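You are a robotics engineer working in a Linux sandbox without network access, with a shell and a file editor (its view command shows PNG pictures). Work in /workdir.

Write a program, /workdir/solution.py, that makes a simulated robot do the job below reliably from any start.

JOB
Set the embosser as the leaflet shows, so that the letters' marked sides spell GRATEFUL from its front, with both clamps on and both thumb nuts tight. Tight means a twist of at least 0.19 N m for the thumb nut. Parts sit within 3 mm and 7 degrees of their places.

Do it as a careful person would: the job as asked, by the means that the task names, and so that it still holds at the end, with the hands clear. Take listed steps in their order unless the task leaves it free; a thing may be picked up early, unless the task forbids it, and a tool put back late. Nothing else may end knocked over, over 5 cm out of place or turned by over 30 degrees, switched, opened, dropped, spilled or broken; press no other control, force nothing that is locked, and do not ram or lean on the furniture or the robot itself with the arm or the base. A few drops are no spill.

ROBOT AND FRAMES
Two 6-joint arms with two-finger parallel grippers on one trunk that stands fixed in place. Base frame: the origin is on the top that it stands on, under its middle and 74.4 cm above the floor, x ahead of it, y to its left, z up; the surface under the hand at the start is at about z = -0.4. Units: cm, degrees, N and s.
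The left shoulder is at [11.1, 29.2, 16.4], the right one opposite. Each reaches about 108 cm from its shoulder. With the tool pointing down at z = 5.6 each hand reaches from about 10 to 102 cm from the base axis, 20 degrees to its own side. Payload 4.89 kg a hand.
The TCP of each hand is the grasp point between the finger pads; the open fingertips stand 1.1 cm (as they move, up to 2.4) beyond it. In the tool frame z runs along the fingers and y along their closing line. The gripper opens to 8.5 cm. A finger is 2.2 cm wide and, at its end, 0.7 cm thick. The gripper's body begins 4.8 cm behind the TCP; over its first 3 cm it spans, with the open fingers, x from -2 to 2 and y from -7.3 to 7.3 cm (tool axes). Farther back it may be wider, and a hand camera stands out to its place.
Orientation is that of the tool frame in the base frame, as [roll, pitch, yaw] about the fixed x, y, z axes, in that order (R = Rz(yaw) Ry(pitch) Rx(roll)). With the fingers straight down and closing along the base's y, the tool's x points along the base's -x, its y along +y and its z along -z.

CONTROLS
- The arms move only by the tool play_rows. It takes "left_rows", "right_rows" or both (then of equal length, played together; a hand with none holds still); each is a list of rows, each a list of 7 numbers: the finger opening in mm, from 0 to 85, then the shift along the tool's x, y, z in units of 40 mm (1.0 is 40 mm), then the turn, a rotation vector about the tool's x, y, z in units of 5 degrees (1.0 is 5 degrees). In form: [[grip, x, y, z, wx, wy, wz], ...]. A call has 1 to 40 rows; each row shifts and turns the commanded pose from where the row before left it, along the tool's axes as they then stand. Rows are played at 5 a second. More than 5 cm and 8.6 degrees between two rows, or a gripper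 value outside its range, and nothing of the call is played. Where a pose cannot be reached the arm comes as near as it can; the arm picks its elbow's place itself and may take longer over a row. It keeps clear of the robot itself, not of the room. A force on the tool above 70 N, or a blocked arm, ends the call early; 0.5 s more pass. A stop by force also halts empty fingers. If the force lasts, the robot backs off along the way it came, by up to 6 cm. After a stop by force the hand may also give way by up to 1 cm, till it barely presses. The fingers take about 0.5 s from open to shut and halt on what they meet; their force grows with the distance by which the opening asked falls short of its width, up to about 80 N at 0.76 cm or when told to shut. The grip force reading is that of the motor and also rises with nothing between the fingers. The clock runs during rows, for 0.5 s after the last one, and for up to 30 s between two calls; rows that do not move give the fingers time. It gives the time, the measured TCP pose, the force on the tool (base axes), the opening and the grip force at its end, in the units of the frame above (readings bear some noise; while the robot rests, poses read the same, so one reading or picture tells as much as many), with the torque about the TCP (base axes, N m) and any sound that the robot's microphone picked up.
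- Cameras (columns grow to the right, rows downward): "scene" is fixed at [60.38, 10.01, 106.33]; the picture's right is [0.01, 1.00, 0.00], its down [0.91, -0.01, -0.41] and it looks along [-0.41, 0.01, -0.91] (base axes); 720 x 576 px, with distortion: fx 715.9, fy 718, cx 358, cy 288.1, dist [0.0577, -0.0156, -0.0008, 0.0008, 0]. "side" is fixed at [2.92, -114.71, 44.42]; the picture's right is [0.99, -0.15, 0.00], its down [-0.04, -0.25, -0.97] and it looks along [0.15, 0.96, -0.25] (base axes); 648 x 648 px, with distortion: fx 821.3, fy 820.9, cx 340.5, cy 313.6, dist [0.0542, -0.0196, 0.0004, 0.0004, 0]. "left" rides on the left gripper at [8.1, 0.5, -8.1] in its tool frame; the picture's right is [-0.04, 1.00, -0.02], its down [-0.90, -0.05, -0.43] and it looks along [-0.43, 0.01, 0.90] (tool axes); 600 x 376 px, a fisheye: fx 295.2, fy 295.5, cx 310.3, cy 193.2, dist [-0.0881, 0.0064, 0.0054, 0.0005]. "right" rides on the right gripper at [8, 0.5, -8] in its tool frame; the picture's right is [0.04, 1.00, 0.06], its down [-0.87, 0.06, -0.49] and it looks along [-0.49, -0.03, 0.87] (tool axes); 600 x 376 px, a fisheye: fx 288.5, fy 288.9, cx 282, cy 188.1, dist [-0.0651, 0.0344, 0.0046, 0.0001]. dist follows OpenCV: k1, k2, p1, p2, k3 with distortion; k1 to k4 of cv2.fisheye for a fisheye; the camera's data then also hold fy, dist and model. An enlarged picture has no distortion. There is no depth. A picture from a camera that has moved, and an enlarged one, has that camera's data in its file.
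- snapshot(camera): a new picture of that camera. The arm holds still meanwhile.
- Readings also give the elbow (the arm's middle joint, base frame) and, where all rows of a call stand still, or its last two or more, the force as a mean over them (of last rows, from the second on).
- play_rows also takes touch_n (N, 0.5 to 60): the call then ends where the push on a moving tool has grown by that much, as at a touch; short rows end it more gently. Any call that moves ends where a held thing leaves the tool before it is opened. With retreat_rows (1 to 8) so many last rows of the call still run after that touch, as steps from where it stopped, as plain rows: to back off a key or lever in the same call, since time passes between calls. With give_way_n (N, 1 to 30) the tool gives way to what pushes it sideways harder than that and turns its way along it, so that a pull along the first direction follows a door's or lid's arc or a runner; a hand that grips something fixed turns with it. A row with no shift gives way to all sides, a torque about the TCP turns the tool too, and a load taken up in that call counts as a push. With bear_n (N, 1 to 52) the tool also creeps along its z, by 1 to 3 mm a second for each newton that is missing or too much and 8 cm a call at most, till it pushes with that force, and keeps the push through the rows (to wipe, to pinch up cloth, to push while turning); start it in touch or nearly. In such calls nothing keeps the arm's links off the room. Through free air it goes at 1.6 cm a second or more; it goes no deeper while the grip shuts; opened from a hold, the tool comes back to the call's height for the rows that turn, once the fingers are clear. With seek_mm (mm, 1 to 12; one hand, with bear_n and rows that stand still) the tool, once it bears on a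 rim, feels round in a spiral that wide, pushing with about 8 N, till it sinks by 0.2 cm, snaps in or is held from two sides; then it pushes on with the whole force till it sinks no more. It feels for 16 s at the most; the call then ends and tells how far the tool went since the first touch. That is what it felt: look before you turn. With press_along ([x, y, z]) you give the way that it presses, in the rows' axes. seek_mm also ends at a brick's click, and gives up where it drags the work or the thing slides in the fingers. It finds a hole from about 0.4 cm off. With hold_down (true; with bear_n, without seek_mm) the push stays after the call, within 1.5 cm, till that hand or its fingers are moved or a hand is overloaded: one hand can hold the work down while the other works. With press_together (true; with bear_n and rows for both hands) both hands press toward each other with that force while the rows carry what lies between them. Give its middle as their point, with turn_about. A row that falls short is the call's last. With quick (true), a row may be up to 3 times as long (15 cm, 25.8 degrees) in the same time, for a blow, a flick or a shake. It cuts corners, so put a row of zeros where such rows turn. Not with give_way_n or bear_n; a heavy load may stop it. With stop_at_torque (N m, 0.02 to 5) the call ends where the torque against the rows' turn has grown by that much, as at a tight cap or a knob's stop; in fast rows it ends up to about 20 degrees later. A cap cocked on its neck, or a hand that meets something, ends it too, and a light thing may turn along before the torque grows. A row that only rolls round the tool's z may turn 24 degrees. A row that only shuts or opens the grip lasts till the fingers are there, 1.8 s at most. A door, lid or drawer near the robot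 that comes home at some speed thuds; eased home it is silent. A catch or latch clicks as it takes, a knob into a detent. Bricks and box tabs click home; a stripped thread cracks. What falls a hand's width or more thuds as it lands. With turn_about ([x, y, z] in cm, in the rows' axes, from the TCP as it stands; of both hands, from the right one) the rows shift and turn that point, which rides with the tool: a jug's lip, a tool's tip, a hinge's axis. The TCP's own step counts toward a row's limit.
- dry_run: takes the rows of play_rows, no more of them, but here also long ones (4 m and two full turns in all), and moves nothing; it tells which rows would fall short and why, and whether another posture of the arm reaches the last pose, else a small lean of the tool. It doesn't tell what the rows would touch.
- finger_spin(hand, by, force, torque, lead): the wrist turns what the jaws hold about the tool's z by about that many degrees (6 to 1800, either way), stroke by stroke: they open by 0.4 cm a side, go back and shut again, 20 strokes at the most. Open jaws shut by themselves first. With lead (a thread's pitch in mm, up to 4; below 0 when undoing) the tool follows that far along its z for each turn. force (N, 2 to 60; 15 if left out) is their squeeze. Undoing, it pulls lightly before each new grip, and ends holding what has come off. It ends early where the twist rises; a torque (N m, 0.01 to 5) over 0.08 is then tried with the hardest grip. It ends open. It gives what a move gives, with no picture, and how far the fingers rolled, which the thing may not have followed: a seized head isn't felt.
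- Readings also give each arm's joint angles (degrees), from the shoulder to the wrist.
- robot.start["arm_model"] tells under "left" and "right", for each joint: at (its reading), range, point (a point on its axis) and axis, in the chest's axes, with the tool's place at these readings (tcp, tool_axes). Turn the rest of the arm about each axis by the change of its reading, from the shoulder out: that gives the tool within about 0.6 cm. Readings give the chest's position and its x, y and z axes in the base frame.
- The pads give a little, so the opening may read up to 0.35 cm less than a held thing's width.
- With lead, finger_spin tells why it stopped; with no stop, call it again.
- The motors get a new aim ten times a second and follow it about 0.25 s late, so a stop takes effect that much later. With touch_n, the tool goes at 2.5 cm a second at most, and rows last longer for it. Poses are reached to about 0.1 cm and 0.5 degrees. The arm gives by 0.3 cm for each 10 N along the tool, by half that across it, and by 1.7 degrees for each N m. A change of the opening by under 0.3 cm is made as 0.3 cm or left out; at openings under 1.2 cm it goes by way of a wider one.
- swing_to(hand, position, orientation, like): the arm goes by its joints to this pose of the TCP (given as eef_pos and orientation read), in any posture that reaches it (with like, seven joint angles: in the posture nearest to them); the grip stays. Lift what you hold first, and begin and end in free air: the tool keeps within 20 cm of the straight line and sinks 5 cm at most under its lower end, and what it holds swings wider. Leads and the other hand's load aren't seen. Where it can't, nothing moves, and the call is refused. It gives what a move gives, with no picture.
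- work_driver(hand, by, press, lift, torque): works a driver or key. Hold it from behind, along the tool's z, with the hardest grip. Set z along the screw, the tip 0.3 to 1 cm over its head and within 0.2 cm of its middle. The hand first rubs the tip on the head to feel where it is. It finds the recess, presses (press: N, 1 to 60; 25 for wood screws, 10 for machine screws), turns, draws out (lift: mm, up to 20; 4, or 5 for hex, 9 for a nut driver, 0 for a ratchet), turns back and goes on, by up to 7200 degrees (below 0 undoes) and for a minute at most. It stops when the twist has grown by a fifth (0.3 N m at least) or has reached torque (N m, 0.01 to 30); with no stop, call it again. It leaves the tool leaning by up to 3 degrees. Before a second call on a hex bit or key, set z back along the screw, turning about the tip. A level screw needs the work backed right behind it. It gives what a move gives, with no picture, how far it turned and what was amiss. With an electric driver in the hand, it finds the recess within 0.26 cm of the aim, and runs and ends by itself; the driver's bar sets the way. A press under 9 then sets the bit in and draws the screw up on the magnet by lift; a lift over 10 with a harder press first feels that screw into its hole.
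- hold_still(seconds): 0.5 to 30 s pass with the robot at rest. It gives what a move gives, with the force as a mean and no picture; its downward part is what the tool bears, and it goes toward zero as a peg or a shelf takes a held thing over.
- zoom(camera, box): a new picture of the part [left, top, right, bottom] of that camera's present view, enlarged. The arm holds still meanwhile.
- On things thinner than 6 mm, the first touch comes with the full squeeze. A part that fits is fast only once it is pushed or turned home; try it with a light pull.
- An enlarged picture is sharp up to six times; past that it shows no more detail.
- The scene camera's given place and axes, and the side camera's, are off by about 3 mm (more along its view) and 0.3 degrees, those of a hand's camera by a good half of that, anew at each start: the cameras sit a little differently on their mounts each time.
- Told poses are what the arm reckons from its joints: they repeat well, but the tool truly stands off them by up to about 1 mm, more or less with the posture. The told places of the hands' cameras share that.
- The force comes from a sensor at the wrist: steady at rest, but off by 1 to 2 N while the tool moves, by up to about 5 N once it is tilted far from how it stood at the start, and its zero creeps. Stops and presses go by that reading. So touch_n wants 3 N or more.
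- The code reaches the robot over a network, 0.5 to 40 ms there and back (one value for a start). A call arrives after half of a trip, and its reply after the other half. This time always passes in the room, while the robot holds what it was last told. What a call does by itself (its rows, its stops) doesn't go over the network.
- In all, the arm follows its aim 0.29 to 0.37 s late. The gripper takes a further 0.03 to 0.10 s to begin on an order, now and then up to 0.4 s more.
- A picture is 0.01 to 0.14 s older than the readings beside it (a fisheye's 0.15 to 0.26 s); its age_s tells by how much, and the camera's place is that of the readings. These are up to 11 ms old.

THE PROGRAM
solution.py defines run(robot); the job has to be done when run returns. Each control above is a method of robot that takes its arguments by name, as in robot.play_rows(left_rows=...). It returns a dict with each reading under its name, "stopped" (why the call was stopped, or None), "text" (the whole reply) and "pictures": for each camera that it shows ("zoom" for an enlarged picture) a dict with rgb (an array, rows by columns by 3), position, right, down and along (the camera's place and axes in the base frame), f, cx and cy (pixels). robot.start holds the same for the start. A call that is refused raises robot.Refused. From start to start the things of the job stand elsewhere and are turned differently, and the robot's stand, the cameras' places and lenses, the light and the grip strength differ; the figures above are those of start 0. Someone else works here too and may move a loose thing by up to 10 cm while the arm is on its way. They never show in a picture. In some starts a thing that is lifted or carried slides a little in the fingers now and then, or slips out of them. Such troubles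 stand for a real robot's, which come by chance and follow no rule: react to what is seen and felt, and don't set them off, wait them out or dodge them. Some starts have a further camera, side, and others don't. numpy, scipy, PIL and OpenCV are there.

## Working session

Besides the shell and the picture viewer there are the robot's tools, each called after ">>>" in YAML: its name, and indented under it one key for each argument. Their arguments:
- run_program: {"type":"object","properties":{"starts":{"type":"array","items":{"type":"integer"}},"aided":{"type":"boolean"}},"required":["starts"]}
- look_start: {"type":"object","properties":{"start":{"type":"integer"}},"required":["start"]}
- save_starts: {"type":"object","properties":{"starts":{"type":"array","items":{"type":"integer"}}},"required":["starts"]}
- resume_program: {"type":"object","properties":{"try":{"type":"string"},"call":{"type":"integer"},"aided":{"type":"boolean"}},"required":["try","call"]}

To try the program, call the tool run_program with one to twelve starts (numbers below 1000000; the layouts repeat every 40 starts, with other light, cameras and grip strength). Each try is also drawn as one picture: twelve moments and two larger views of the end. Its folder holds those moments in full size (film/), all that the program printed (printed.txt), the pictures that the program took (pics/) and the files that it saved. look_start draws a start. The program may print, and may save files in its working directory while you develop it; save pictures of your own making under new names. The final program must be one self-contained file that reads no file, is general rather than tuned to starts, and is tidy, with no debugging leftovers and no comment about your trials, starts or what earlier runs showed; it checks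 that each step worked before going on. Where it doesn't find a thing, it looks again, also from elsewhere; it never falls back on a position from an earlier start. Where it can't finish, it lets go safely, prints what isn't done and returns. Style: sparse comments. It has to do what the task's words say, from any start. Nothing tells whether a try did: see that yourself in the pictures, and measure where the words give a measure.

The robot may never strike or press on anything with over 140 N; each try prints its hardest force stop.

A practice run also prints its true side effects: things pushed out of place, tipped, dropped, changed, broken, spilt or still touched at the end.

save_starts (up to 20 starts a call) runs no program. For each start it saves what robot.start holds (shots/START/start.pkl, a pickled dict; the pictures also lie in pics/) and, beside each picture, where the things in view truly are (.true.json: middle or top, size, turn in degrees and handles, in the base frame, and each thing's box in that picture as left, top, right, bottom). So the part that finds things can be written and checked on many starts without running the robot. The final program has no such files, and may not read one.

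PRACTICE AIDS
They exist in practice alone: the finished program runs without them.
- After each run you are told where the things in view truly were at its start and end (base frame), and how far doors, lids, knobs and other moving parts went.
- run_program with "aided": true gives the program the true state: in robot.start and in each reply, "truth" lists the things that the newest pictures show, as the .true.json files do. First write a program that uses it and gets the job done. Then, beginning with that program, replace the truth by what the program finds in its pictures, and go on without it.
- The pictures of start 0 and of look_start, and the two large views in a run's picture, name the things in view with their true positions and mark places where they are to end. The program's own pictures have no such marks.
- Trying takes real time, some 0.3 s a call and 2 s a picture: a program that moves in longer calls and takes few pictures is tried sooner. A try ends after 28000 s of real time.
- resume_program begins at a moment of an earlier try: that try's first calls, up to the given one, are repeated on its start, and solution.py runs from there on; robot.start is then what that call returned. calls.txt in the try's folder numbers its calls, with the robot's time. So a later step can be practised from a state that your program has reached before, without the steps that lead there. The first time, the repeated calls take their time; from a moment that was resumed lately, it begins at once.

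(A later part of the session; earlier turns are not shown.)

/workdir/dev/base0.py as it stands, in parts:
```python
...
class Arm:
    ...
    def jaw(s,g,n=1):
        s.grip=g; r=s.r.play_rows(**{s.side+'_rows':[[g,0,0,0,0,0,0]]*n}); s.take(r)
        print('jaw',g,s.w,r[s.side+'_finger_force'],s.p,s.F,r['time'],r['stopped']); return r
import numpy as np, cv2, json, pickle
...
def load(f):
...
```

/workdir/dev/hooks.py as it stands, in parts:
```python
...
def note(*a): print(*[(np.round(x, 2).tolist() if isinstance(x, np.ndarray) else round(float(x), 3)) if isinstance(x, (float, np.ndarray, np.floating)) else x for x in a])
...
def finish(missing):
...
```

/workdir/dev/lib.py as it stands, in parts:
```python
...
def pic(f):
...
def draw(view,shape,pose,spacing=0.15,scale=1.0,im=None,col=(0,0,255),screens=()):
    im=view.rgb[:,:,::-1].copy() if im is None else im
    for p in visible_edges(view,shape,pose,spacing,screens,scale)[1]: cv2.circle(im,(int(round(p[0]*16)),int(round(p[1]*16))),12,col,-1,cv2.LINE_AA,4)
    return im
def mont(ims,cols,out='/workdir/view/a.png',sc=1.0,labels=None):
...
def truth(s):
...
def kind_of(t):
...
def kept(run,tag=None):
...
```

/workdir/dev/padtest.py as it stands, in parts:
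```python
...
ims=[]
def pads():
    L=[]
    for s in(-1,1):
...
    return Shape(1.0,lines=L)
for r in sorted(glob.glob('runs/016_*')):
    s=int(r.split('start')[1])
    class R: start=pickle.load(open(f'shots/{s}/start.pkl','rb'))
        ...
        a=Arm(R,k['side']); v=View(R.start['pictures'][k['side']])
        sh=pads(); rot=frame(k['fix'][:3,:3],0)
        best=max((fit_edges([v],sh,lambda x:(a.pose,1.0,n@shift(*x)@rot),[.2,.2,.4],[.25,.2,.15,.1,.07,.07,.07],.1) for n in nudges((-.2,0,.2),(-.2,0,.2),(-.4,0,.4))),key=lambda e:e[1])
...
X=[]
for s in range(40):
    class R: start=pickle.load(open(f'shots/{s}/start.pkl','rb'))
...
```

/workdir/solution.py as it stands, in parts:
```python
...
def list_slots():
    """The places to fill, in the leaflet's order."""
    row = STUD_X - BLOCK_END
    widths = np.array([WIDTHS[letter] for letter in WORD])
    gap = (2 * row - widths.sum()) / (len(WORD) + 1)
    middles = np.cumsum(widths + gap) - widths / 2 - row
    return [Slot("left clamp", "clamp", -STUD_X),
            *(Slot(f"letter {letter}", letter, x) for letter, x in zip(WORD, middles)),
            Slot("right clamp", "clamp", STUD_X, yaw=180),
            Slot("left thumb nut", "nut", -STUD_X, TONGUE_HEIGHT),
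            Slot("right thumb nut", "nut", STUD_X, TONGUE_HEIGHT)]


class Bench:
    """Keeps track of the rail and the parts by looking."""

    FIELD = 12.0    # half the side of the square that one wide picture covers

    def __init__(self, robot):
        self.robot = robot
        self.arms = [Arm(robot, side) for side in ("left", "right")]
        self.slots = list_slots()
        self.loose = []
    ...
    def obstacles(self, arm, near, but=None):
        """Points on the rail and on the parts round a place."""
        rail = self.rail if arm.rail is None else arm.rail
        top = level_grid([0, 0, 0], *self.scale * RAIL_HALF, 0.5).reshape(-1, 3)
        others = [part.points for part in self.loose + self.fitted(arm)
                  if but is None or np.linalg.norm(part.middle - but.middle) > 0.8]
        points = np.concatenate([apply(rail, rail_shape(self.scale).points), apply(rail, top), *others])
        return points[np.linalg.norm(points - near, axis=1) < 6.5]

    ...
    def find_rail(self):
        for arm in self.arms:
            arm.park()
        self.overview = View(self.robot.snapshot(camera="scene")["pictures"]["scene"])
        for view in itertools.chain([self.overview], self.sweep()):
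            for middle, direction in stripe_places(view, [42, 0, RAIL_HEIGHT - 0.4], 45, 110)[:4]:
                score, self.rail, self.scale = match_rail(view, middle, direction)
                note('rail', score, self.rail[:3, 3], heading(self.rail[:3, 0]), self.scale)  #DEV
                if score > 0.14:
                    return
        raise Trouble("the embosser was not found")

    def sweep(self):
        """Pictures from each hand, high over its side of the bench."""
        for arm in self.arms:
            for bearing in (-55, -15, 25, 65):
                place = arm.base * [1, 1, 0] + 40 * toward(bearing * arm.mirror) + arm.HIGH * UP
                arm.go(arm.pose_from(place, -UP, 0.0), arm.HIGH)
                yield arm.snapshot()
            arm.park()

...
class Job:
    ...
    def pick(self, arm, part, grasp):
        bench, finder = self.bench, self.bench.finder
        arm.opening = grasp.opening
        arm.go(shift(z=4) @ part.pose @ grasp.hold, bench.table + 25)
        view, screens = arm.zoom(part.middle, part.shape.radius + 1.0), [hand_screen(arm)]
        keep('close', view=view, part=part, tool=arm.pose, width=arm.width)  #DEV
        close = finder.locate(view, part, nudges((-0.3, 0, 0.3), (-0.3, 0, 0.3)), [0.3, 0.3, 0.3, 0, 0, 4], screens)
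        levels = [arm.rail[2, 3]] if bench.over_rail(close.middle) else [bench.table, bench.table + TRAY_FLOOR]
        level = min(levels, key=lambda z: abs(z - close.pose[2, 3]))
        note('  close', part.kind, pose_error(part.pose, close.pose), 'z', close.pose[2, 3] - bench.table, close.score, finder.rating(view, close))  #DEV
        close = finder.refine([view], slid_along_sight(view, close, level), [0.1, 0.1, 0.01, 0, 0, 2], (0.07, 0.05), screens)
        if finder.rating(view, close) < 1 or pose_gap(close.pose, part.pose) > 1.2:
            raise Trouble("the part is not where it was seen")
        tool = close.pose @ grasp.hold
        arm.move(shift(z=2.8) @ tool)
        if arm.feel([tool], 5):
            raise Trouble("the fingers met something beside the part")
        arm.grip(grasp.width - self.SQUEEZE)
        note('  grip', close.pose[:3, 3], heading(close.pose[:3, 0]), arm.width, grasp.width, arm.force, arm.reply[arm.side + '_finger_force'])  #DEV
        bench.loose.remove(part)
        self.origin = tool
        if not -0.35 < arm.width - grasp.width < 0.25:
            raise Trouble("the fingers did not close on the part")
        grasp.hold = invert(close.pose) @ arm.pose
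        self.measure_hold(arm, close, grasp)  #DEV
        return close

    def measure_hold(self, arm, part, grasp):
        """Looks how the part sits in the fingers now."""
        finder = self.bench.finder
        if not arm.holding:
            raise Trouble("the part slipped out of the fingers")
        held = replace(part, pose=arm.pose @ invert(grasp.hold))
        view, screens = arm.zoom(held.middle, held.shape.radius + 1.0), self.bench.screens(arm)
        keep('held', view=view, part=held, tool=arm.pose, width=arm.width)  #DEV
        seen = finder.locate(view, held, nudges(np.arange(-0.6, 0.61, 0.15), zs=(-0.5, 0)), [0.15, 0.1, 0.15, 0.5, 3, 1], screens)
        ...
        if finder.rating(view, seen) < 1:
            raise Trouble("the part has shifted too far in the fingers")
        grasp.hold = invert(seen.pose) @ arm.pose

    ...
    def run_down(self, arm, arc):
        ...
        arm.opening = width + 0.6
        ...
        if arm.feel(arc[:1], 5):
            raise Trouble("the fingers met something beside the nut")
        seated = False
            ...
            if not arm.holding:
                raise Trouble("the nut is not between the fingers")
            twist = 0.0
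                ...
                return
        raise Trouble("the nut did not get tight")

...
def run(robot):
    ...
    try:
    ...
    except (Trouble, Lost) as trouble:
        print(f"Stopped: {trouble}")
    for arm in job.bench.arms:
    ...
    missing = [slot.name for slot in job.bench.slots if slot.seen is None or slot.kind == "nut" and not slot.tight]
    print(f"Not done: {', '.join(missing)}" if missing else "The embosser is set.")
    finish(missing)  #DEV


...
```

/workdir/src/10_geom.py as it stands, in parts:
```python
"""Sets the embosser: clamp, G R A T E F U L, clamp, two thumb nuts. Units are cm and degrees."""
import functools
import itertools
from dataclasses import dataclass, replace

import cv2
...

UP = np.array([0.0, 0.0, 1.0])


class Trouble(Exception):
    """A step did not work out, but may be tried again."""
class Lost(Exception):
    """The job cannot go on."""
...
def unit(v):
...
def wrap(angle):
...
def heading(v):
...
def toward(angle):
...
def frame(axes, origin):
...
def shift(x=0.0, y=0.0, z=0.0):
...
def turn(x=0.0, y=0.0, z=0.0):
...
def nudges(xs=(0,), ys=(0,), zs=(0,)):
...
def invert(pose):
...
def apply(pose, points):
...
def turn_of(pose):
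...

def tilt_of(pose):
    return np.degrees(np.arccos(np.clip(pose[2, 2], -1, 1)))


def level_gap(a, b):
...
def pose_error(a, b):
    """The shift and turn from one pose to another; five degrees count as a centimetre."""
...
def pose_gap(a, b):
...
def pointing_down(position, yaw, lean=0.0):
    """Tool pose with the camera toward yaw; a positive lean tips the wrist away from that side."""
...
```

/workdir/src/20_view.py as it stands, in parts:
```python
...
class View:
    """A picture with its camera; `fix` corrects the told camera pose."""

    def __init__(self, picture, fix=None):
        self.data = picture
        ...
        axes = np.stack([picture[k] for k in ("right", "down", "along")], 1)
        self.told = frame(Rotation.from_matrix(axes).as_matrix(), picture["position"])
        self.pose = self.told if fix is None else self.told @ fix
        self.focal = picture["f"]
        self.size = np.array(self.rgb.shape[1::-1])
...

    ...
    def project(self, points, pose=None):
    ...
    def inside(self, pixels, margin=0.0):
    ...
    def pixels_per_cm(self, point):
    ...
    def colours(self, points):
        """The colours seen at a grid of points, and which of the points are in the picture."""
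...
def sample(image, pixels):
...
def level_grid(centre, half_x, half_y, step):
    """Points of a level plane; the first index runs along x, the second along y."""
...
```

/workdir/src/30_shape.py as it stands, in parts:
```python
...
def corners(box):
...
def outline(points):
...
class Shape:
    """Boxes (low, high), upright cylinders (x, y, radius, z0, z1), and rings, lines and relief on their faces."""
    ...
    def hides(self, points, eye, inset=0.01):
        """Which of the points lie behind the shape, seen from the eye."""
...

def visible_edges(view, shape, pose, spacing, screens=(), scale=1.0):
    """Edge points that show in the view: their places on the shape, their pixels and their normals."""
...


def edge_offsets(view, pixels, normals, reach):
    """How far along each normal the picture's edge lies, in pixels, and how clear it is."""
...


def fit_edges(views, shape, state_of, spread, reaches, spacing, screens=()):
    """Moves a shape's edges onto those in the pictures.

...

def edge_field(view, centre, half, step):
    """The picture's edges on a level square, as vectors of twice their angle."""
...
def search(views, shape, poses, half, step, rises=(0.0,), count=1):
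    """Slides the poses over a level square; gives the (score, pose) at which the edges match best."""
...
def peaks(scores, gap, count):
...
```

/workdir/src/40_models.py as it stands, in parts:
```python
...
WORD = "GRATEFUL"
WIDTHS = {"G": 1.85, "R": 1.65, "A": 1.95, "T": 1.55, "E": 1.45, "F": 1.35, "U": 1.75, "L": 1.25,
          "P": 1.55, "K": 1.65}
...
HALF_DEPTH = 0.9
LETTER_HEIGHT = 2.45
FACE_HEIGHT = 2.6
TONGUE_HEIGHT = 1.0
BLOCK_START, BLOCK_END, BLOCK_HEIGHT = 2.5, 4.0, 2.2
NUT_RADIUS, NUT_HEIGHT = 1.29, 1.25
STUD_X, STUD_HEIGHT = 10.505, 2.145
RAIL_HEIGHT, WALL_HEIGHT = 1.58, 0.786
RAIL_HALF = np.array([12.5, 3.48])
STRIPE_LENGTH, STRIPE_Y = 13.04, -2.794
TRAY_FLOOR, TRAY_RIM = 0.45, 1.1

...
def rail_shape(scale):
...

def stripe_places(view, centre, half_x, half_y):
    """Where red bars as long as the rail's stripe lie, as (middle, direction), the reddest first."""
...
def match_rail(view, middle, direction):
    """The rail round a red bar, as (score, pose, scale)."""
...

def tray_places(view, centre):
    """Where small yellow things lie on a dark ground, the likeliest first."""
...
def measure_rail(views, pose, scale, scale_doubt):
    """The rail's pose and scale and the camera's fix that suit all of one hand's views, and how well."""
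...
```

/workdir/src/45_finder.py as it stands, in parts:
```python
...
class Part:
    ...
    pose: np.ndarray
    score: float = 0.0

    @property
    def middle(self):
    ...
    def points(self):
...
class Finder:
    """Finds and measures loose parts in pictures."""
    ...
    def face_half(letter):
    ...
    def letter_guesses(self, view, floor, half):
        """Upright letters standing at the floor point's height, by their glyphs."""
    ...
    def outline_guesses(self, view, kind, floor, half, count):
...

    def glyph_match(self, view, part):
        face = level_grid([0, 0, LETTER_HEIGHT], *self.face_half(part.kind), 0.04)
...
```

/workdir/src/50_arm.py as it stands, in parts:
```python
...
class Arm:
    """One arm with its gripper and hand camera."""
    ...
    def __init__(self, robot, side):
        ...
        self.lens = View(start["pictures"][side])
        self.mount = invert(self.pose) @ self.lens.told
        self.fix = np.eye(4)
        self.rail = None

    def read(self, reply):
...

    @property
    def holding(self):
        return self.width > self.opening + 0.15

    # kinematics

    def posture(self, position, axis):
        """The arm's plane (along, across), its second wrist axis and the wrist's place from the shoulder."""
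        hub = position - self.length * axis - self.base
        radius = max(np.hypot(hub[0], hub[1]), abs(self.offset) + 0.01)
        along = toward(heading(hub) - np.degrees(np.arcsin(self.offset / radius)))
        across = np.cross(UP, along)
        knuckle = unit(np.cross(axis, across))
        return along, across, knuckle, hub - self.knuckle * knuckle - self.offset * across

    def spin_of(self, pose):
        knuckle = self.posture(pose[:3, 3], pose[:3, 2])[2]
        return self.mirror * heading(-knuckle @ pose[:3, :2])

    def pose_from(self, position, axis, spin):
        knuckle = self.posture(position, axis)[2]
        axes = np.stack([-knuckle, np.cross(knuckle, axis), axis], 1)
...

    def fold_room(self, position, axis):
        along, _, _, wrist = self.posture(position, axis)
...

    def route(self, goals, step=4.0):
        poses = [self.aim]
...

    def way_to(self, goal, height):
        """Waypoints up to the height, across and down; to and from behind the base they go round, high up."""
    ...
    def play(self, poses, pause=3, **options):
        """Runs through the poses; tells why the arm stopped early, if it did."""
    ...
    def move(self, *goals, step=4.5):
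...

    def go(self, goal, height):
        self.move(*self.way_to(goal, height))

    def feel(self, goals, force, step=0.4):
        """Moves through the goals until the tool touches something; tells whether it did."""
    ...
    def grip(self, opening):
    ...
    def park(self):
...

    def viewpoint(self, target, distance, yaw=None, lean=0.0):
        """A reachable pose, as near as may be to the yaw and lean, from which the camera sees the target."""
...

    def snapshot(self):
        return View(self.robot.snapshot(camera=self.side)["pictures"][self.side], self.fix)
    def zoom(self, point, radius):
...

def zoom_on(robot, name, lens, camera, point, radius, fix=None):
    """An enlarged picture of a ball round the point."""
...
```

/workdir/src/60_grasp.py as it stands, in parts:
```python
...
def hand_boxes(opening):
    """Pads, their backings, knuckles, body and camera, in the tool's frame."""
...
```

```bash
cd /workdir && python3 - <<'E'
s=open('dev/padtest.py').read()
s=s.replace("sh=Shape(1.0,hand_boxes(8.5)[:2]);","sh=pads();").replace("ims=[]\n",'''ims=[]
def pads():
    L=[]
    for s in(-1,1):
        L+=outline([(1.1,s*y,z) for y,z in((4.395,-2.58),(4.935,-2.58),(4.935,.835),(4.395,.835))])
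        L+=[((-.8,s*4.27,1.145),(.8,s*4.27,1.145)),((-1.065,s*4.27,-2.4),(-1.065,s*4.27,.7))]
    return Shape(1.0,lines=L)
''')
s+='''
X=[]
for s in range(40):
    class R: start=pickle.load(open(f'shots/{s}/start.pkl','rb'))
    for side in('left','right'):
        a=Arm(R,side); v=View(R.start['pictures'][side])
        (_,_,fix),share=max((fit_edges([v],sh,lambda x:(a.pose,1.0,n@shift(*x)),[.2,.2,.4],[.25,.2,.15,.1,.07,.07],.1) for n in nudges((-.25,0,.25),(-.25,0,.25),(-.3,.3))),key=lambda e:e[1])
        X.append([a.width,share,*fix[:3,3]])
X=np.array(X); note(X.min(0),X.max(0),X.mean(0),X.std(0))
'''
open('dev/padtest.py','w').write(s)
E
python3 dev/padtest.py
```

```text
1 left 8.51 0.984 [ 0.075 -0.088  0.456] diff tool axes [-0.015  0.025 -0.043]
1 right 8.51 0.935 [-0.035  0.154  0.167] diff tool axes [-0.032  0.025  0.056]
3 right 8.52 0.984 [-0.076  0.092  0.557] diff tool axes [ 0.041 -0.078 -0.029]
3 left 8.52 0.971 [ 0.122 -0.116 -0.019] diff tool axes [-0.026 -0.01  -0.012]
4 right 8.53 0.967 [-0.047  0.101 -0.059] diff tool axes [-0.01  -0.033  0.022]
4 left 8.53 0.922 [ 0.073 -0.15   0.027] diff tool axes [ 0.003  0.052 -0.017]
6 right 8.53 0.967 [-0.096  0.228  0.371] diff tool axes [-0.063  0.009  0.003]
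6 left 8.53 0.979 [ 0.36  -0.366 -0.103] diff tool axes [-0.078 -0.012  0.337]
7 left 8.51 0.969 [ 0.272 -0.201 -0.075] diff tool axes [ 0.035 -0.002  0.022]
7 right 8.51 0.974 [-0.061  0.059  0.484] diff tool axes [ 0.011 -0.004 -0.023]
8 right 8.52 0.975 [-0.156  0.022  0.223] diff tool axes [0.008 0.01  0.018]
8 left 8.52 0.98 [ 0.188 -0.147 -0.037] diff tool axes [ 0.021 -0.021  0.003]
[ 8.5    0.609 -0.325 -0.373 -0.273] [8.53  0.985 0.407 0.309 0.567] [ 8.519  0.963  0.019 -0.019  0.127] [0.01  0.043 0.159 0.149 0.203]
```

```bash
cd /workdir && cat > src/65_ground.py <<'E'


# ---------------------------------------------------------------- the table top

class Ground:
    """A map of the table round the rail: the trays, the bare spots, and how tall other things may be."""

    STEP = 0.3

    def __init__(self, view, rail, scale):
        self.level = rail[2, 3] - RAIL_HEIGHT * scale
        self.grid = level_grid([*rail[:2, 3], self.level + TRAY_FLOOR], 45, 70, self.STEP)
        pixels = view.project(self.grid)
        tone, shown = sample(view.tone(1.0), pixels), view.inside(pixels)
        beyond_rail = (np.abs(apply(invert(rail), self.grid)[..., :2]) - scale * (RAIL_HALF + [2.2, 0])).max(2)
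        tone = tone - np.percentile(tone[(beyond_rail > 1) & (beyond_rail < 5)], 70, 0)
        slope = np.hypot(*np.gradient(cv2.GaussianBlur(tone, (0, 0), 0.7), axis=(0, 1))).max(2)
        busy = (slope - cv2.blur(slope, (9, 9)) > 0.012) | (tone.min(2) < -0.6) | ~shown
        self.bare = self.STEP * ndimage.distance_transform_edt(~busy & (beyond_rail > 0))

        labels = ndimage.label(shown & (tone.max(2) < -0.55))[0]
        brass = tone @ [0.5, 0.5, -1] > 0.35
        low, trays = beyond_rail < 0, []
        for label in np.flatnonzero(np.bincount(labels.ravel())[1:] > 40 / self.STEP ** 2) + 1:
            patch = ndimage.binary_fill_holes(labels == label)
            specks = self.grid[patch & brass]
            if len(specks) > 15:
                patch &= np.linalg.norm(self.grid - np.median(specks, 0), axis=2) < 18
                trays.append((len(specks), self.grid[patch].mean(0)))
                low |= patch
        self.trays = [place for _, place in sorted(trays, key=lambda tray: -tray[0])]

        tall = busy & (self.STEP * ndimage.distance_transform_edt(~low) > 2.2)
        grown = self.STEP * ndimage.distance_transform_edt(~tall) < 3.5
        depth = self.STEP * ndimage.distance_transform_edt(grown) - 3.0
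        self.tops = self.level + np.where(depth > 0, np.clip(6 + 1.7 * depth, 11, 27), 0)

    def cells(self, points):
        index = np.rint((points - self.grid[0, 0])[..., :2] / self.STEP).astype(int)
        return tuple(np.clip(index, 0, np.subtract(self.bare.shape, 1)).T)

    def headroom(self, points):
        return (points[:, 2] - self.tops[self.cells(points)]).min()

    def spots(self, start, end):
        """Bare places near the way from one point to another, the handiest first."""
        way = sum(np.linalg.norm(self.grid - point, axis=2) for point in (start, end))
        merit = np.where(self.bare > 3.5, 4 * np.minimum(self.bare, 8) - way, -1e3 - way)
        return [np.array([*self.grid[i, j, :2], self.level])
                for i, j in peaks(merit, 3 / self.STEP, 4) if self.bare[i, j] > 3.5]
E
cat > dev/groundtest.py <<'E'
exec(open('/workdir/dev/lib.py').read())
import time
R=pickle.load(open('dev/rails.pkl','rb')); SC=np.load('dev/scales2.npy'); ims=[];L=[]
def show(g,v,rail):
    im=v.colours(g.grid)[0][:,:,::-1].copy(); t=(g.tops-g.level)[...,None]
    im=np.where(t>0,im*.6+np.array([0,0,4])*t,im); im[g.bare>3.5]*=[.8,1,.8]; im=np.ascontiguousarray(np.clip(im,0,255).astype(np.uint8))
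    for p in g.trays: cv2.circle(im,tuple(int(x) for x in g.cells(p)[::-1]),4,(255,128,0),-1)
    for p in g.spots(g.trays[0] if g.trays else rail[:3,3],rail[:3,3]): cv2.circle(im,tuple(int(x) for x in g.cells(p)[::-1]),3,(0,128,0),-1)
    return im
jobs=[(int(r.split('start')[1]),sorted(glob.glob(r+'/pics/*scene.png'))[1]) for r in sorted(glob.glob('runs/016_*'))]+[(s,glob.glob(f'shots/{s}/pics/*scene.png')[0]) for s in range(40) if s in R and R[s][0]>.12]
for n,(s,f) in enumerate(jobs):
    v=View(pic(f)); rail=kept(f.split('/pics')[0],'cal')[0]['rail'] if n<6 else R[s][1]; t=time.time(); g=Ground(v,rail,SC[s])
    d=[min([level_gap(x['centre'],p) for p in g.trays]+[99]) for x in truth(s) if kind_of(x)]
    print(f'{s}:{len(g.trays)}/{max(d):.0f}',end=' ')
    if n<6 or s in(0,5,32,37,27,12): ims.append(show(g,v,rail)); L.append(s)
print(time.time()-t); mont(ims,4,labels=L)
E
python3 dev/groundtest.py
```

```text
1:2/8 3:3/9 4:2/9 6:3/10 7:2/9 8:2/8 0:2/11 1:2/8 2:3/9 3:2/11 4:2/9 5:1/74 7:2/9 8:2/9 9:2/8 10:1/52 11:2/11 12:2/9 13:2/8 14:4/9 15:3/8 16:2/12 18:1/64 19:2/10 20:2/8 21:2/9 22:2/9 23:2/9 24:2/8 25:2/9 26:2/9 27:2/10 28:2/8 29:2/9 30:2/9 31:2/8 32:1/63 33:3/9 35:2/13 36:2/8 37:2/8 38:1/56 39:2/8 0.0765080451965332
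```

View /workdir/view/a.png

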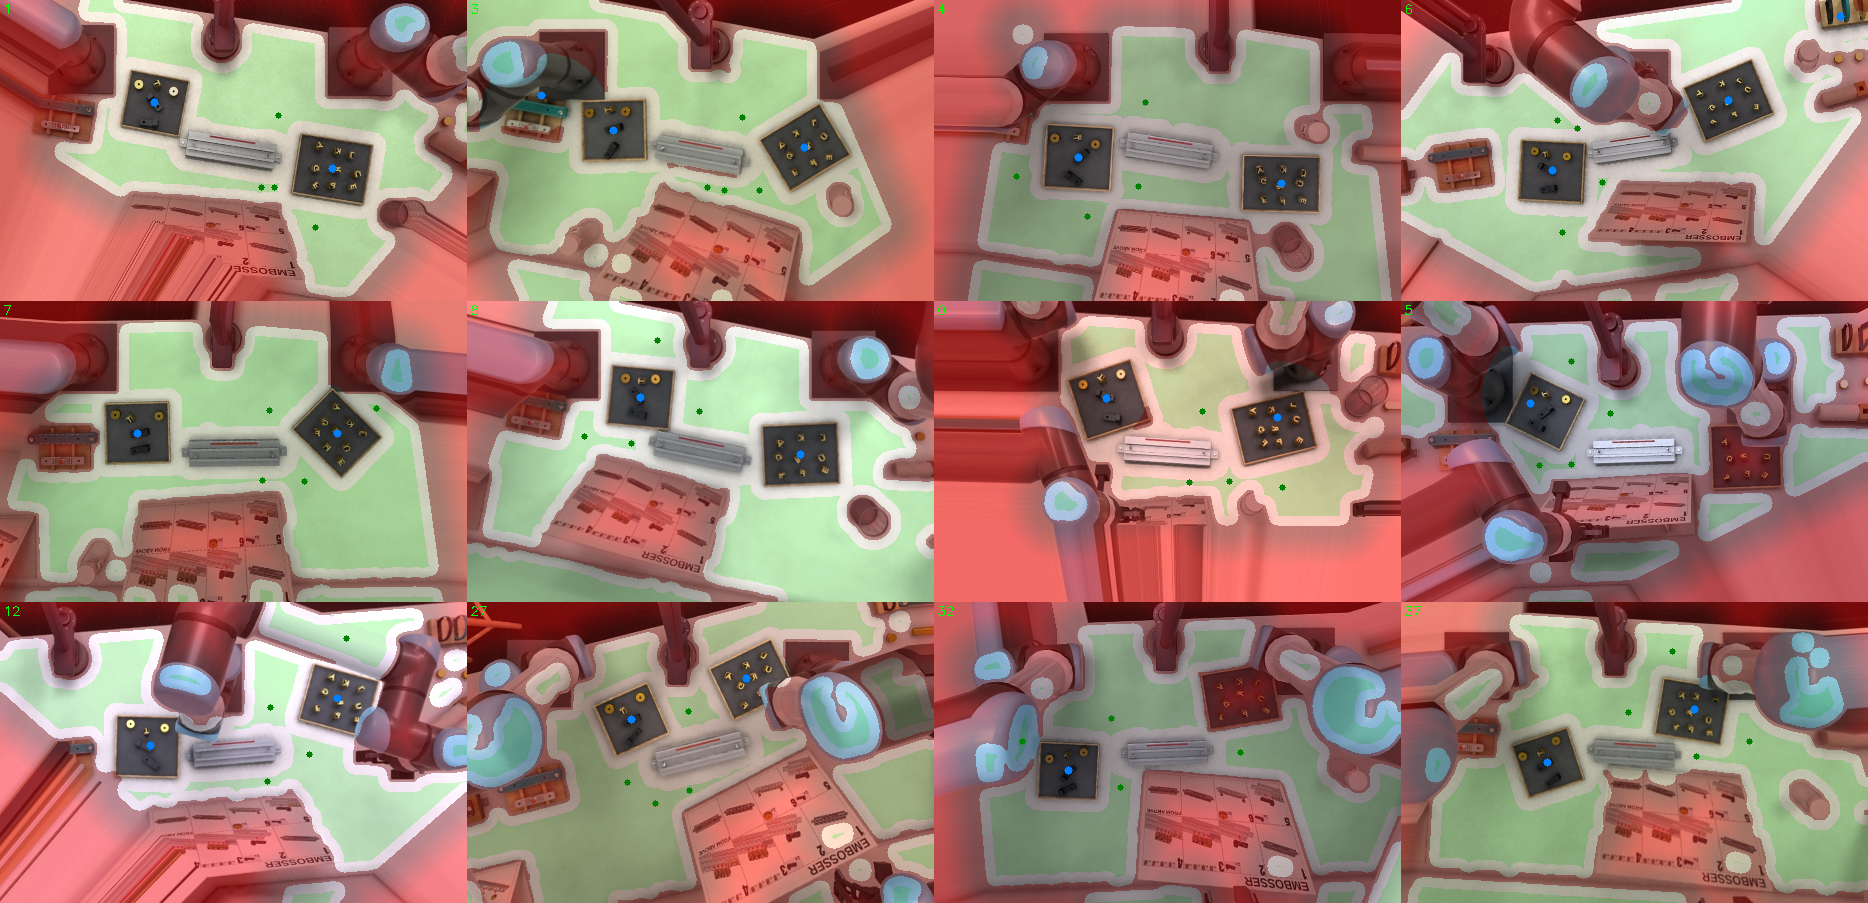

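```bash
cd /workdir && cp -r src src_v1 && python3 - <<'E'
p='src/30_shape.py'; s=open(p).read()
a=s.index('def visible_edges'); b=s.index('def edge_offsets')
s=s[:a]+'''def screened(places, eye, screens):
    """Which of the places are hidden by one of the screens, given as (shape, pose)."""
    hidden = np.zeros(places.shape[:-1], bool)
    for shape, pose in screens:
        hidden |= shape.hides(apply(invert(pose), places), apply(invert(pose), eye))
    return hidden


def visible_edges(view, shape, pose, spacing, screens=()):
    """Edge points that show in the view: their places on the shape, their pixels and their normals."""
    eye = apply(invert(pose), view.eye)
    edges = shape.edges(eye, spacing)
    points, tangents = edges[:, view.inside(view.project(apply(pose, edges[0])), 4)]
    places = apply(pose, points)
    pixels = view.project(places)
    run = view.project(apply(pose, points + 0.01 * tangents)) - pixels
    keep = np.linalg.norm(run, axis=1) * np.linalg.norm(places - view.eye, axis=1) > 0.0025 * view.focal
    keep &= ~screened(places, view.eye, [(shape, pose), *screens])
    return points[keep], pixels[keep], unit(run[keep]) @ [[0, 1], [-1, 0]]


'''+s[b:]
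a=s.index('def fit_edges'); b=s.index('def edge_field')
s=s[:a]+'''def fit_edges(views, shape, start, pivot, spread, reaches, screens=()):
    """Moves a shape's edges onto those in the pictures.

    The shape shifts and turns in the pivot's frame, by about as much as spread gives for each of the six
    ways; reaches tells how far edges are sought in each round. Returns the pose and the share of edge
    points that found their edge.
    """
    free = np.flatnonzero(spread)
    basis = np.diag(np.asarray(spread, float))[free]
    local = invert(pivot) @ start

    def pose_at(values):
        change = values @ basis
        return pivot @ shift(*change[:3]) @ turn(*change[3:]) @ local

    def misses(found, values):
        pose = pose_at(values)
        return np.concatenate([((view.project(apply(pose, points)) - seen) * normals).sum(1)
                               for view, points, normals, seen, _ in found])

    values, share = np.zeros(len(free)), 0.0
    for reach in reaches:
        pose, found = pose_at(values), []
        for view in views:
            points, pixels, normals = visible_edges(view, shape, pose, 0.08, screens)
            if len(points) > 20:
                span = max(reach * view.pixels_per_cm(apply(pose, points.mean(0))), 2.0)
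                offsets, clear = edge_offsets(view, pixels, normals, span)
                found.append((view, points, normals / span, pixels + offsets[:, None] * normals, clear))
        if not found:
            return pose, 0.0
        clear = np.concatenate([entry[-1] for entry in found])
        miss = misses(found, values)
        slopes = np.stack([(misses(found, values + nudge) - miss) / 1e-3 for nudge in 1e-3 * np.eye(len(free))], 1)
        change = np.zeros(len(free))
        for width in (0.8, 0.5, 0.35, 0.25, 0.25):
            weights = clear / (1 + ((miss + slopes @ change) / width) ** 2) ** 2 / width ** 2
            change = -np.linalg.solve((slopes.T * weights) @ slopes + 4 * np.eye(len(free)),
                                      (slopes.T * weights) @ miss + 4 * values)
        values = values + change
        share = float(np.mean(clear * np.exp(-((miss + slopes @ change) / 0.6) ** 4)))
    return pose_at(values), share


def best_fit(views, shape, start, pivot, changes, spread, screens=()):
    """The best of the fits that begin at these changes of the pose, given in the pivot's frame."""
    fits = [fit_edges(views, shape, pivot @ change @ invert(pivot) @ start, pivot @ shift(*change[:3, 3]),
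                      spread, (0.2, 0.14, 0.1, 0.07, 0.05), screens) for change in changes]
    return fit_edges(views, shape, max(fits, key=lambda fit: fit[1])[0], pivot, spread, (0.05,), screens)


'''+s[b:]
open(p,'w').write(s)

p='src/40_models.py'; s=open(p).read()
s=s[:s.index('def tray_places')]+'''def measure_rail(views, pose, scale):
    """The rail's pose and scale, from close views of its left and right end and a rough guess."""
    shape, sights = rail_shape(scale), []
    for end, view in zip((-1, 1), views):
        guesses = [shift(z=z) @ pose @ turn(z=yaw) for z in np.arange(-2.0, 2.1, 0.4) for yaw in (-1, 0, 1)]
        _, rough = search([view], shape, guesses, 2.5, 0.1)[0]
        stud = shift(x=end * STUD_X * scale)
        seen, share = best_fit([view], shape, rough, rough @ stud, nudges(ys=(-0.1, 0, 0.1), zs=(-0.2, 0.2)),
                               [0.3, 0.3, 0.5, 0, 0, 1])
        note('view share', share, seen[:3, 3], heading(seen[:3, 0]))  #DEV
        if share < 0.45:
            raise Trouble("the hand's camera did not make out the embosser")
        sights.append((seen @ stud)[:3, 3] - view.eye)
    # A larger rail farther off looks the same in one view; the way between the two views settles its size.
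    baseline = (views[1].eye - views[0].eye) @ pose[:3, 0]
    growth = baseline / (2 * STUD_X * scale - (sights[1] - sights[0]) @ pose[:3, 0])
    left, right = (view.eye + growth * sight for view, sight in zip(views, sights))
    note('rail ends', left, right)  #DEV
    return shift(*(left + right) / 2) @ turn(z=heading(right - left)), growth * scale
'''
s=s.replace('TRAY_FLOOR, TRAY_RIM = 0.45, 1.1','TRAY_FLOOR = 0.43')
s=s.replace('''def stripe_places''','''def rests(kind):
    """The ways a part can lie, each with the number of quarter rolls that stand it up."""
    if kind == "nut":
        return [(turn(), 0), (turn(x=180), 0), (turn(x=90), 1)]
    sides = [(turn(), 0), (turn(x=90), 1), (turn(x=-90), 1), (turn(y=90), 1)]
    if kind == "clamp":
        return sides + [(turn(y=-18) @ turn(x=180), 2)]
    return sides + [(turn(y=-90), 1), (turn(x=180), 2)]


def resting(shape, rest, place, yaw):
    pose = turn(z=yaw) @ rest @ shift(*-shape.middle)
    return shift(*place) @ shift(z=-apply(pose, shape.points)[:, 2].min()) @ pose


def stripe_places''')
open(p,'w').write(s)

p='src/45_finder.py'; s=open(p).read()
s=s.replace('''    score: float = 0.0
''','''    score: float = 0.0
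    inspected: bool = False     # measured from several sides
''')
s=s.replace('''    @property
    def upright(self):
        return tilt_of(self.pose) < 8
''','''    @property
    def rolls(self):
        return max(rests(self.kind), key=lambda rest: rest[0][2, :3] @ self.pose[2, :3])[1]

    def fitted(self, views, changes, spread, screens=(), axes=np.eye(3)):
        pose, share = best_fit(views, self.shape, self.pose, frame(axes, self.middle), changes, spread, screens)
        return replace(self, pose=pose, score=share)

    def slid_to(self, level, eye):
        """The part moved along the line of sight so that it stands at the level."""
        sight = apply(self.pose, [*self.shape.middle[:2], self.shape.high[2]]) - eye
        return replace(self, pose=shift(*sight * (level - self.points[:, 2].min()) / sight[2]) @ self.pose)

    def overlaps(self, others):
        for other in others:
            local = apply(invert(other.pose), np.r_[self.points, [self.middle]])
            if np.all((local > other.shape.low + 0.45) & (local < other.shape.high - 0.45), 1).any() \\
                    or np.linalg.norm(self.middle - other.middle) < 1.0:
                return True
        return False
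''')
s=s[:s.index('    def glyph_match')]+'''    def likeness(self, view, part, screens=()):
        """How well the part's top shows its glyph or its hole, up to 1; None if the top is out of sight."""
        letter = part.kind in WIDTHS
        height = {"clamp": TONGUE_HEIGHT, "nut": NUT_HEIGHT}.get(part.kind, LETTER_HEIGHT)
        face = level_grid([0, 0, height], *(self.face_half(part.kind) if letter else (0.75, 0.75)), 0.04)
        places = apply(part.pose, self.scale * face)
        colours, shown = view.colours(places)
        sight = unit(apply(invert(part.pose), view.eye) / self.scale - face)
        shown &= ~screened(places, view.eye, screens) & (sight[..., 2] > 0.4)
        if shown.mean() < 0.6:
            return None
        if not letter:
            odd = np.linalg.norm(colours - np.median(colours[shown], 0), axis=2)
            return correlation(odd[shown], np.hypot(face[..., 0], face[..., 1])[shown] < 0.34)
        # The glyph's flanks may look as bright as its top or as dark as its ground.
        layers = [sample(self.ink[part.kind], 100 * (face + sight * rise / np.maximum(sight[..., 2:], 0.4)) + 150)
                  for rise in np.linspace(0, FACE_HEIGHT - LETTER_HEIGHT, 3)]
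        return max(correlation(colours[shown][:, :2].sum(1), np.maximum(layers[-1], flank * np.max(layers, 0))[shown])
                   for flank in (0, 0.5, 1))

    @staticmethod
    def right_colour(view, part):
        """Whether the part is dark grey or brass, as it should be, against what lies round it."""
        middle = view.project(part.middle)
        spokes = view.project(part.points) - middle
        inner, outer = sample(view.tone(1.5), middle + [0.8 * spokes, 1.6 * np.abs(spokes).max() * unit(spokes)])
        yellow = np.percentile(inner @ YELLOW, 70) - np.percentile(outer @ YELLOW, 40)
        part.tint = yellow, np.median(inner) - np.percentile(outer, 70)  #DEV
        if part.kind == "clamp":
            return abs(yellow) < 0.2 and np.median(inner) < np.percentile(outer, 70) - 0.1
        return yellow > 0.3

    def standing(self, view, floor, half):
        """The upright parts in a square round the floor point."""
        guesses = self.letter_guesses(view, floor, half)
        for kind in ("clamp", "nut"):
            guesses += self.outline_guesses(view, kind, floor, half, 8)
        rated = []
        self.rated = []  #DEV
        for guess in guesses:
            part = guess.fitted([view], nudges(), [0.2, 0.2, 0, 0, 0, 5])
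            likeness, letter = self.likeness(view, part) or 0.0, part.kind in WIDTHS
            self.rated.append((likeness, part))  #DEV
            if part.score > 0.42 and (likeness > 0.87 if letter else likeness > 0.7 and self.right_colour(view, part)):
                rated.append((likeness + 0.2 * part.score + letter, part))
        parts = []
        for _, part in sorted(rated, key=lambda entry: -entry[0]):
            if not repeats(part, parts):
                parts.append(part)
        return parts

    def lying(self, views, kind, floor, half, rises, known):
        """The likeliest poses of a part that may lie any way up round the floor point, the best first."""
        shape = self.shapes[kind]
        guesses = []
        for rest, _ in rests(kind):
            poses = [resting(shape, rest, floor, yaw) for yaw in range(0, 360, 6 if kind == "clamp" else 10)]
            found = [(score, self.part(kind, pose)) for score, pose in search(views, shape, poses, half, 0.12, rises, 30)]
            guesses += [(score, part) for score, part in found if not part.overlaps(known)
                        and np.mean([self.right_colour(view, part) for view in views]) > 0.5][:2]
        screens = [(other.shape, other.pose) for other in known if level_gap(other.middle, floor) < half + 4]
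        tilts = [turn()] + [turn(*14 * toward(angle)) for angle in range(0, 360, 90)]
        parts = [part.fitted(views, tilts, [0.3, 0.3, 0.3, 8, 8, 8], screens)
                 for _, part in sorted(guesses, key=lambda guess: -guess[0])[:6]]
        note('lying', kind, *[(round(g, 2)) for g, _ in sorted(guesses, key=lambda guess: -guess[0])[:6]], '|', *[f'{p.score:.2f}/{p.rolls}@{p.middle[0]:.1f},{p.middle[1]:.1f}' for p in parts])  #DEV
        return sorted(parts, key=lambda part: -part.score)


def correlation(a, b):
    return float(unit(a - a.mean()) @ unit(b - b.mean()))


def repeats(part, others):
    """Whether the part takes the room of another, or is a letter that is there already."""
    return part.overlaps(others) or part.kind in WIDTHS and any(other.kind == part.kind for other in others)
'''
open(p,'w').write(s)

p='src/10_geom.py'; s=open(p).read()
s=s.replace("UP = np.array([0.0, 0.0, 1.0])\n","UP = np.array([0.0, 0.0, 1.0])\nYELLOW = np.array([0.5, 0.5, -1.0])\n")
s=s.replace('''def tilt_of(pose):
    return np.degrees(np.arccos(np.clip(pose[2, 2], -1, 1)))
''','''def lean_of(tool):
    return np.degrees(np.arccos(np.clip(-tool[2, 2], -1, 1)))
''')
open(p,'w').write(s)

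p='src/20_view.py'; s=open(p).read()
s=s.replace('''        self.told = frame(Rotation.from_matrix(axes).as_matrix(), picture["position"])
        self.pose = self.told if fix is None else self.told @ fix
''','''        self.pose = frame(Rotation.from_matrix(axes).as_matrix(), picture["position"]) @ fix
''').replace("def __init__(self, picture, fix=None):","def __init__(self, picture, fix=np.eye(4)):")
open(p,'w').write(s)

p='src/65_ground.py'; s=open(p).read()
s=s.replace("| (tone.min(2) < -0.6) | ~shown","| (tone.min(2) < -0.6) | (np.ptp(tone, 2) > 0.15) | ~shown")
s=s.replace("        brass = tone @ [0.5, 0.5, -1] > 0.35\n","        yellow = tone @ YELLOW\n")
s=s.replace("self.grid[patch & brass]","self.grid[ndimage.binary_erosion(patch) & (yellow > np.median(yellow[patch]) + 0.2)]")
s=s.replace("np.clip(6 + 1.7 * depth, 11, 27), 0)","np.clip(6 + 1.7 * depth, self.JAR, self.LEAFLET), self.ROW * low)")
s=s.replace("    STEP = 0.3\n","    STEP = 0.3\n    ROW, JAR, LEAFLET = 4.5, 11.0, 27.0     # heights allowed for the work, for small things and for wide ones\n")
open(p,'w').write(s)

p='src/50_arm.py'; s=open(p).read()
s=s.replace('''        self.mount = invert(self.pose) @ self.lens.told
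        self.fix = np.eye(4)
        self.rail = None
''','''        self.mount = invert(self.pose) @ self.lens.pose
        self.fix, self.fix_share = np.eye(4), 0.5
        self.calibrate(self.lens)
''')
a=s.index('    def fold_room'); b=s.index('    def route(')
s=s[:a]+'''    def rooms(self, position, axis):
        """How much farther the arm could fold, and how much farther it could stretch."""
        along, _, _, wrist = self.posture(position, axis)
        span = np.linalg.norm(wrist)
        return min(span - self.FOLD_LIMIT, wrist @ along - 3.0), self.upper + self.fore - 1.5 - span

    def reach_room(self, pose):
        """How far the pose lies inside the arm's range; negative if outside."""
        return min(*self.rooms(pose[:3, 3], pose[:3, 2]), (self.SPIN_LIMIT - abs(self.spin_of(pose))) / 3)

    def in_range(self, position, axis, spin):
        """The pose, moved toward or away from the arm's base as far as the arm needs."""
        for _ in range(200):
            fold, stretch = self.rooms(position, axis)
            if min(fold, stretch) > -0.2:
                break
            outward = toward(heading(position - self.length * axis - self.base))
            position = position + 0.2 * np.sign(stretch - fold) * outward
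        return self.pose_from(position, axis, spin)

    def displaced(self, pose, step):
        return self.in_range(pose[:3, 3] + step, pose[:3, 2], self.spin_of(pose))

    def hull(self, pose):
        """Low and outlying points of the gripper's body, the camera and the wrist."""
        _, across, knuckle, _ = self.posture(pose[:3, 3], pose[:3, 2])
        joints = pose[:3, 3] - np.cumsum([self.length * pose[:3, 2], self.knuckle * knuckle, self.offset * across], 0)
        balls = joints[:, None] + corners([(-4, -4, -7), (4, 4, -7)])
        return np.concatenate([*balls, *(apply(pose, corners(box)) for box in BODY_BOXES)])

    # paths

    def path(self, start, goal, step=4.0):
        """Poses along a straight line, bent to stay within the range of the arm and its wrist."""
        spins = self.spin_of(start), self.spin_of(goal)
        count = int(max(np.linalg.norm(goal[:3, 3] - start[:3, 3]) / step, abs(spins[1] - spins[0]) / 7)) + 1
        return [self.in_range((1 - t) * start[:3, 3] + t * goal[:3, 3], unit((1 - t) * start[:3, 2] + t * goal[:3, 2]),
                              (1 - t) * spins[0] + t * spins[1]) for t in np.arange(1, count) / count] + [goal]

'''+s[b:]
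a=s.index('    def way_to'); b=s.index('    # moves')
s=s[:a]+'''    def ways_to(self, goal, height):
        """Waypoints up to the height, across and down; to and from behind the base they go round, high up."""
        ends = [pose[:3, 3] - self.base for pose in (self.aim, goal)]
        bearings = [60 * self.mirror + wrap(heading(end) - 60 * self.mirror) for end in ends]
        far = max(np.abs(bearings)) > 122
        height = self.HIGH if far else height
        first, last = (self.displaced(pose, max(height - pose[2, 3], 0) * UP) for pose in (self.aim, goal))
        between = []
        if far:
            polar = np.array([[bearing, np.clip(np.hypot(*end[:2]), 30, 50), pose[2, 3], self.spin_of(pose)]
                              for bearing, end, pose in zip(bearings, ends, (first, last))])
            for t in np.linspace(0, 1, int(abs(bearings[1] - bearings[0]) / 15) + 2)[1:-1]:
                bearing, radius, z, spin = (1 - t) * polar[0] + t * polar[1]
                axis = unit((1 - t) * first[:3, 2] + t * last[:3, 2])
                between.append(self.in_range(self.base * [1, 1, 0] + radius * toward(bearing) + z * UP, axis, spin))
        yield [first, *between, last, goal]
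        across = between or self.path(first, last)
        for swerve in ([10, 0, 0], [15, 0, 15]):
            middles = between or [across[len(across) // 2]]
            yield [first, *(self.displaced(middle, swerve) for middle in middles), last, goal]

    def passes(self, way):
        """Whether the robot itself finds the way in reach and clear of its own body."""
        poses = self.route(way)
        rows = self.rows(poses[::-(len(poses) // 36 + 1)][::-1], 100, 100)
        if not rows:
            return True
        try:
            answer = self.robot.dry_run(**{f"{self.side}_rows": rows})["text"]
        except self.robot.Refused:
            return False
        if "fall short" in answer: note('dry', len(rows), answer.replace('hand would fall short', '').replace('the arm would', '')[:130])  #DEV
        return "fall short" not in answer

    def reaches(self, goal):
        return self.reach_room(goal) > 0.3 and any(map(self.passes, self.ways_to(goal, goal[2, 3] + 6)))

'''+s[b:]
s=s.replace('''    def go(self, goal, height):
        self.move(*self.way_to(goal, height))
''','''    def go(self, goal, height, step=4.5):
        ways = (way for level in (height, min(height, goal[2, 3] + 6)) for way in self.ways_to(goal, level))
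        way = next(filter(self.passes, ways), None)
        if way is None:
            raise Trouble(f"the {self.side} arm finds no way")
        self.move(*way, step=step)

    def rise(self, distance, step=4.5):
        self.move(self.displaced(self.aim, distance * UP), step=step)
''')
a=s.index('    def viewpoint'); b=s.index('    def snapshot')
s=s[:a]+'''    def calibrate(self, view):
        """Corrects the camera's told place by where the view shows the open fingers."""
        changes = nudges((-0.25, 0, 0.25), (-0.25, 0, 0.25), (-0.3, 0.3))
        seen, share = best_fit([view], pad_shape(self.width), self.pose, view.pose, changes, [0.2, 0.2, 0.4, 0, 0, 0.2])
        if share > self.fix_share:
            self.fix, self.fix_share = invert(self.mount) @ invert(seen) @ view.pose, share
        note('CAL', self.side, share, self.fix[:3, 3], turn_of(self.fix))  #DEV

    def viewpoints(self, target, distance, yaw, lean):
        """Poses from which the camera sees the target, each with how far it is off the wished yaw and lean."""
        ahead = self.mount[:3, 3] + distance * turn(y=-18)[:3, 2]
        for swing, tip in itertools.product(range(-90, 91, 30), range(-20, 41, 10)):
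            pose = pointing_down(target, yaw + swing, tip) @ shift(*-ahead)
            if self.reach_room(pose) > 0.5:
                yield abs(swing) + abs(tip - lean), pose

'''+s[b:]
s=s.replace("def zoom_on(robot, name, lens, camera, point, radius, fix=None):","def zoom_on(robot, name, lens, camera, point, radius, fix=np.eye(4)):")
open(p,'w').write(s)
E
cat > src/48_hand.py <<'E'


# ---------------------------------------------------------------- the gripper, in the tool's frame

BODY_BOXES = [((-2, -7, -8), (2, 7, -3.8)), ((-4, -4.5, -18), (4, 4.5, -8.6)), ((6.3, -1.3, -11.6), (9.7, 1.8, -8.6))]


def tip_reach(opening):
    """How far the fingertips stand beyond the TCP."""
    return np.interp(opening, [0, 1.9, 3, 4, 6, 8.5], [2.36, 2.42, 2.35, 2.25, 1.87, 1.1])


@functools.cache
def hand_boxes(opening):
    """Pads, their backings, knuckles, body and camera."""
    half, tip = opening / 2, tip_reach(opening)
    finger = np.array([((-1.1, half, tip - 3.75), (1.1, half + 0.7, tip)),
                       ((-0.75, half + 0.6, tip - 4.5), (0.75, half + 1.35, tip - 0.6)),
                       ((-1.4, half + 0.2, -3.8), (1.4, half + 3.2, tip - 3.8))])
    return np.array([np.sort(box * [1, side, 1], 0) for box in finger for side in (1, -1)] + BODY_BOXES)


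def pad_shape(opening):
    """The lines of the wide open pads that show clearly in the hand's camera."""
    half, lines = opening / 2 + 0.01, []
    for side in (-1, 1):
        strip = [(0.125, -2.58), (0.665, -2.58), (0.665, 0.835), (0.125, 0.835)]
        lines += outline([(1.1, side * (half + y), z) for y, z in strip])
        lines += [[(x, side * half, 1.145) for x in (-0.8, 0.8)], [(-1.065, side * half, z) for z in (-2.4, 0.7)]]
    return Shape(1.0, lines=lines)


def finger_shape(opening):
    return Shape(1.0, hand_boxes(opening)[:4] + [[-0.08, -0.03, -0.08], [0.08, 0.03, 0.08]])


def clearance(tool, opening, points):
    """The least distance between the hand and the points."""
    local = apply(invert(tool), points).T[:, None]
    low, high = hand_boxes(opening).transpose(1, 2, 0)[..., None]
    return np.maximum(low - local, local - high).max(0).min(initial=9.0)


def lowest(tool, opening):
    """The height of the hand's lowest corner."""
    return tool[2, 3] + (hand_boxes(opening) * tool[2, :3]).min(1).sum(1).min()
E
cat > src/60_grasp.py <<'E'


# ---------------------------------------------------------------- grasps

@dataclass(eq=False)
class Grasp:
    hold: np.ndarray    # the tool's pose in the part's frame
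    width: float
    opening: float
    cost: float


def handles(kind, scale):
    """Where a part can be gripped: frames with y along the closing line, and the half sizes of a box there."""
    if kind == "nut":
        found = [([0, 0, NUT_HEIGHT / 2], yaw, [0.7, NUT_RADIUS, 0.5]) for yaw in range(0, 180, 15)]
    elif kind == "clamp":
        found = [([(BLOCK_START + BLOCK_END) / 2, 0, 1.1], 0, [0.72, HALF_DEPTH, 1.1]),
                 ([1.4, 0, 0.5], 0, [1.1, HALF_DEPTH, 0.5]), ([1.4, 0, 0.5], 90, [HALF_DEPTH, 2.6, 0.5])]
    else:
        half, middle = WIDTHS[kind] / 2, LETTER_HEIGHT / 2
        found = [([0, 0, middle], 0, [half, HALF_DEPTH, middle]), ([0, 0, middle], 90, [HALF_DEPTH, half, middle])]
    return [(shift(*scale * np.array(at)) @ turn(z=yaw), scale * np.array(half)) for at, yaw, half in found]


def pad_places(handle, half, axes, ground):
    """Tool poses with these axes in which the pads cover enough of the handle, each with a cost, the firmest first."""
    face = level_grid([0, 0, 0], half[0] - 0.06, half[2] - 0.06, 0.1)[..., [0, 2, 1]].reshape(-1, 3)
    face = face @ handle[:3, :3].T @ axes
    level = unit(np.cross(UP, axes[:, 1]))
    upward = np.cross(axes[:, 1], level)
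    found = []
    for offset, height in itertools.product(np.arange(-1.5, 1.51, 0.15), (0.3, 0.5, 0.8, 1.15, 1.5, 1.8)):
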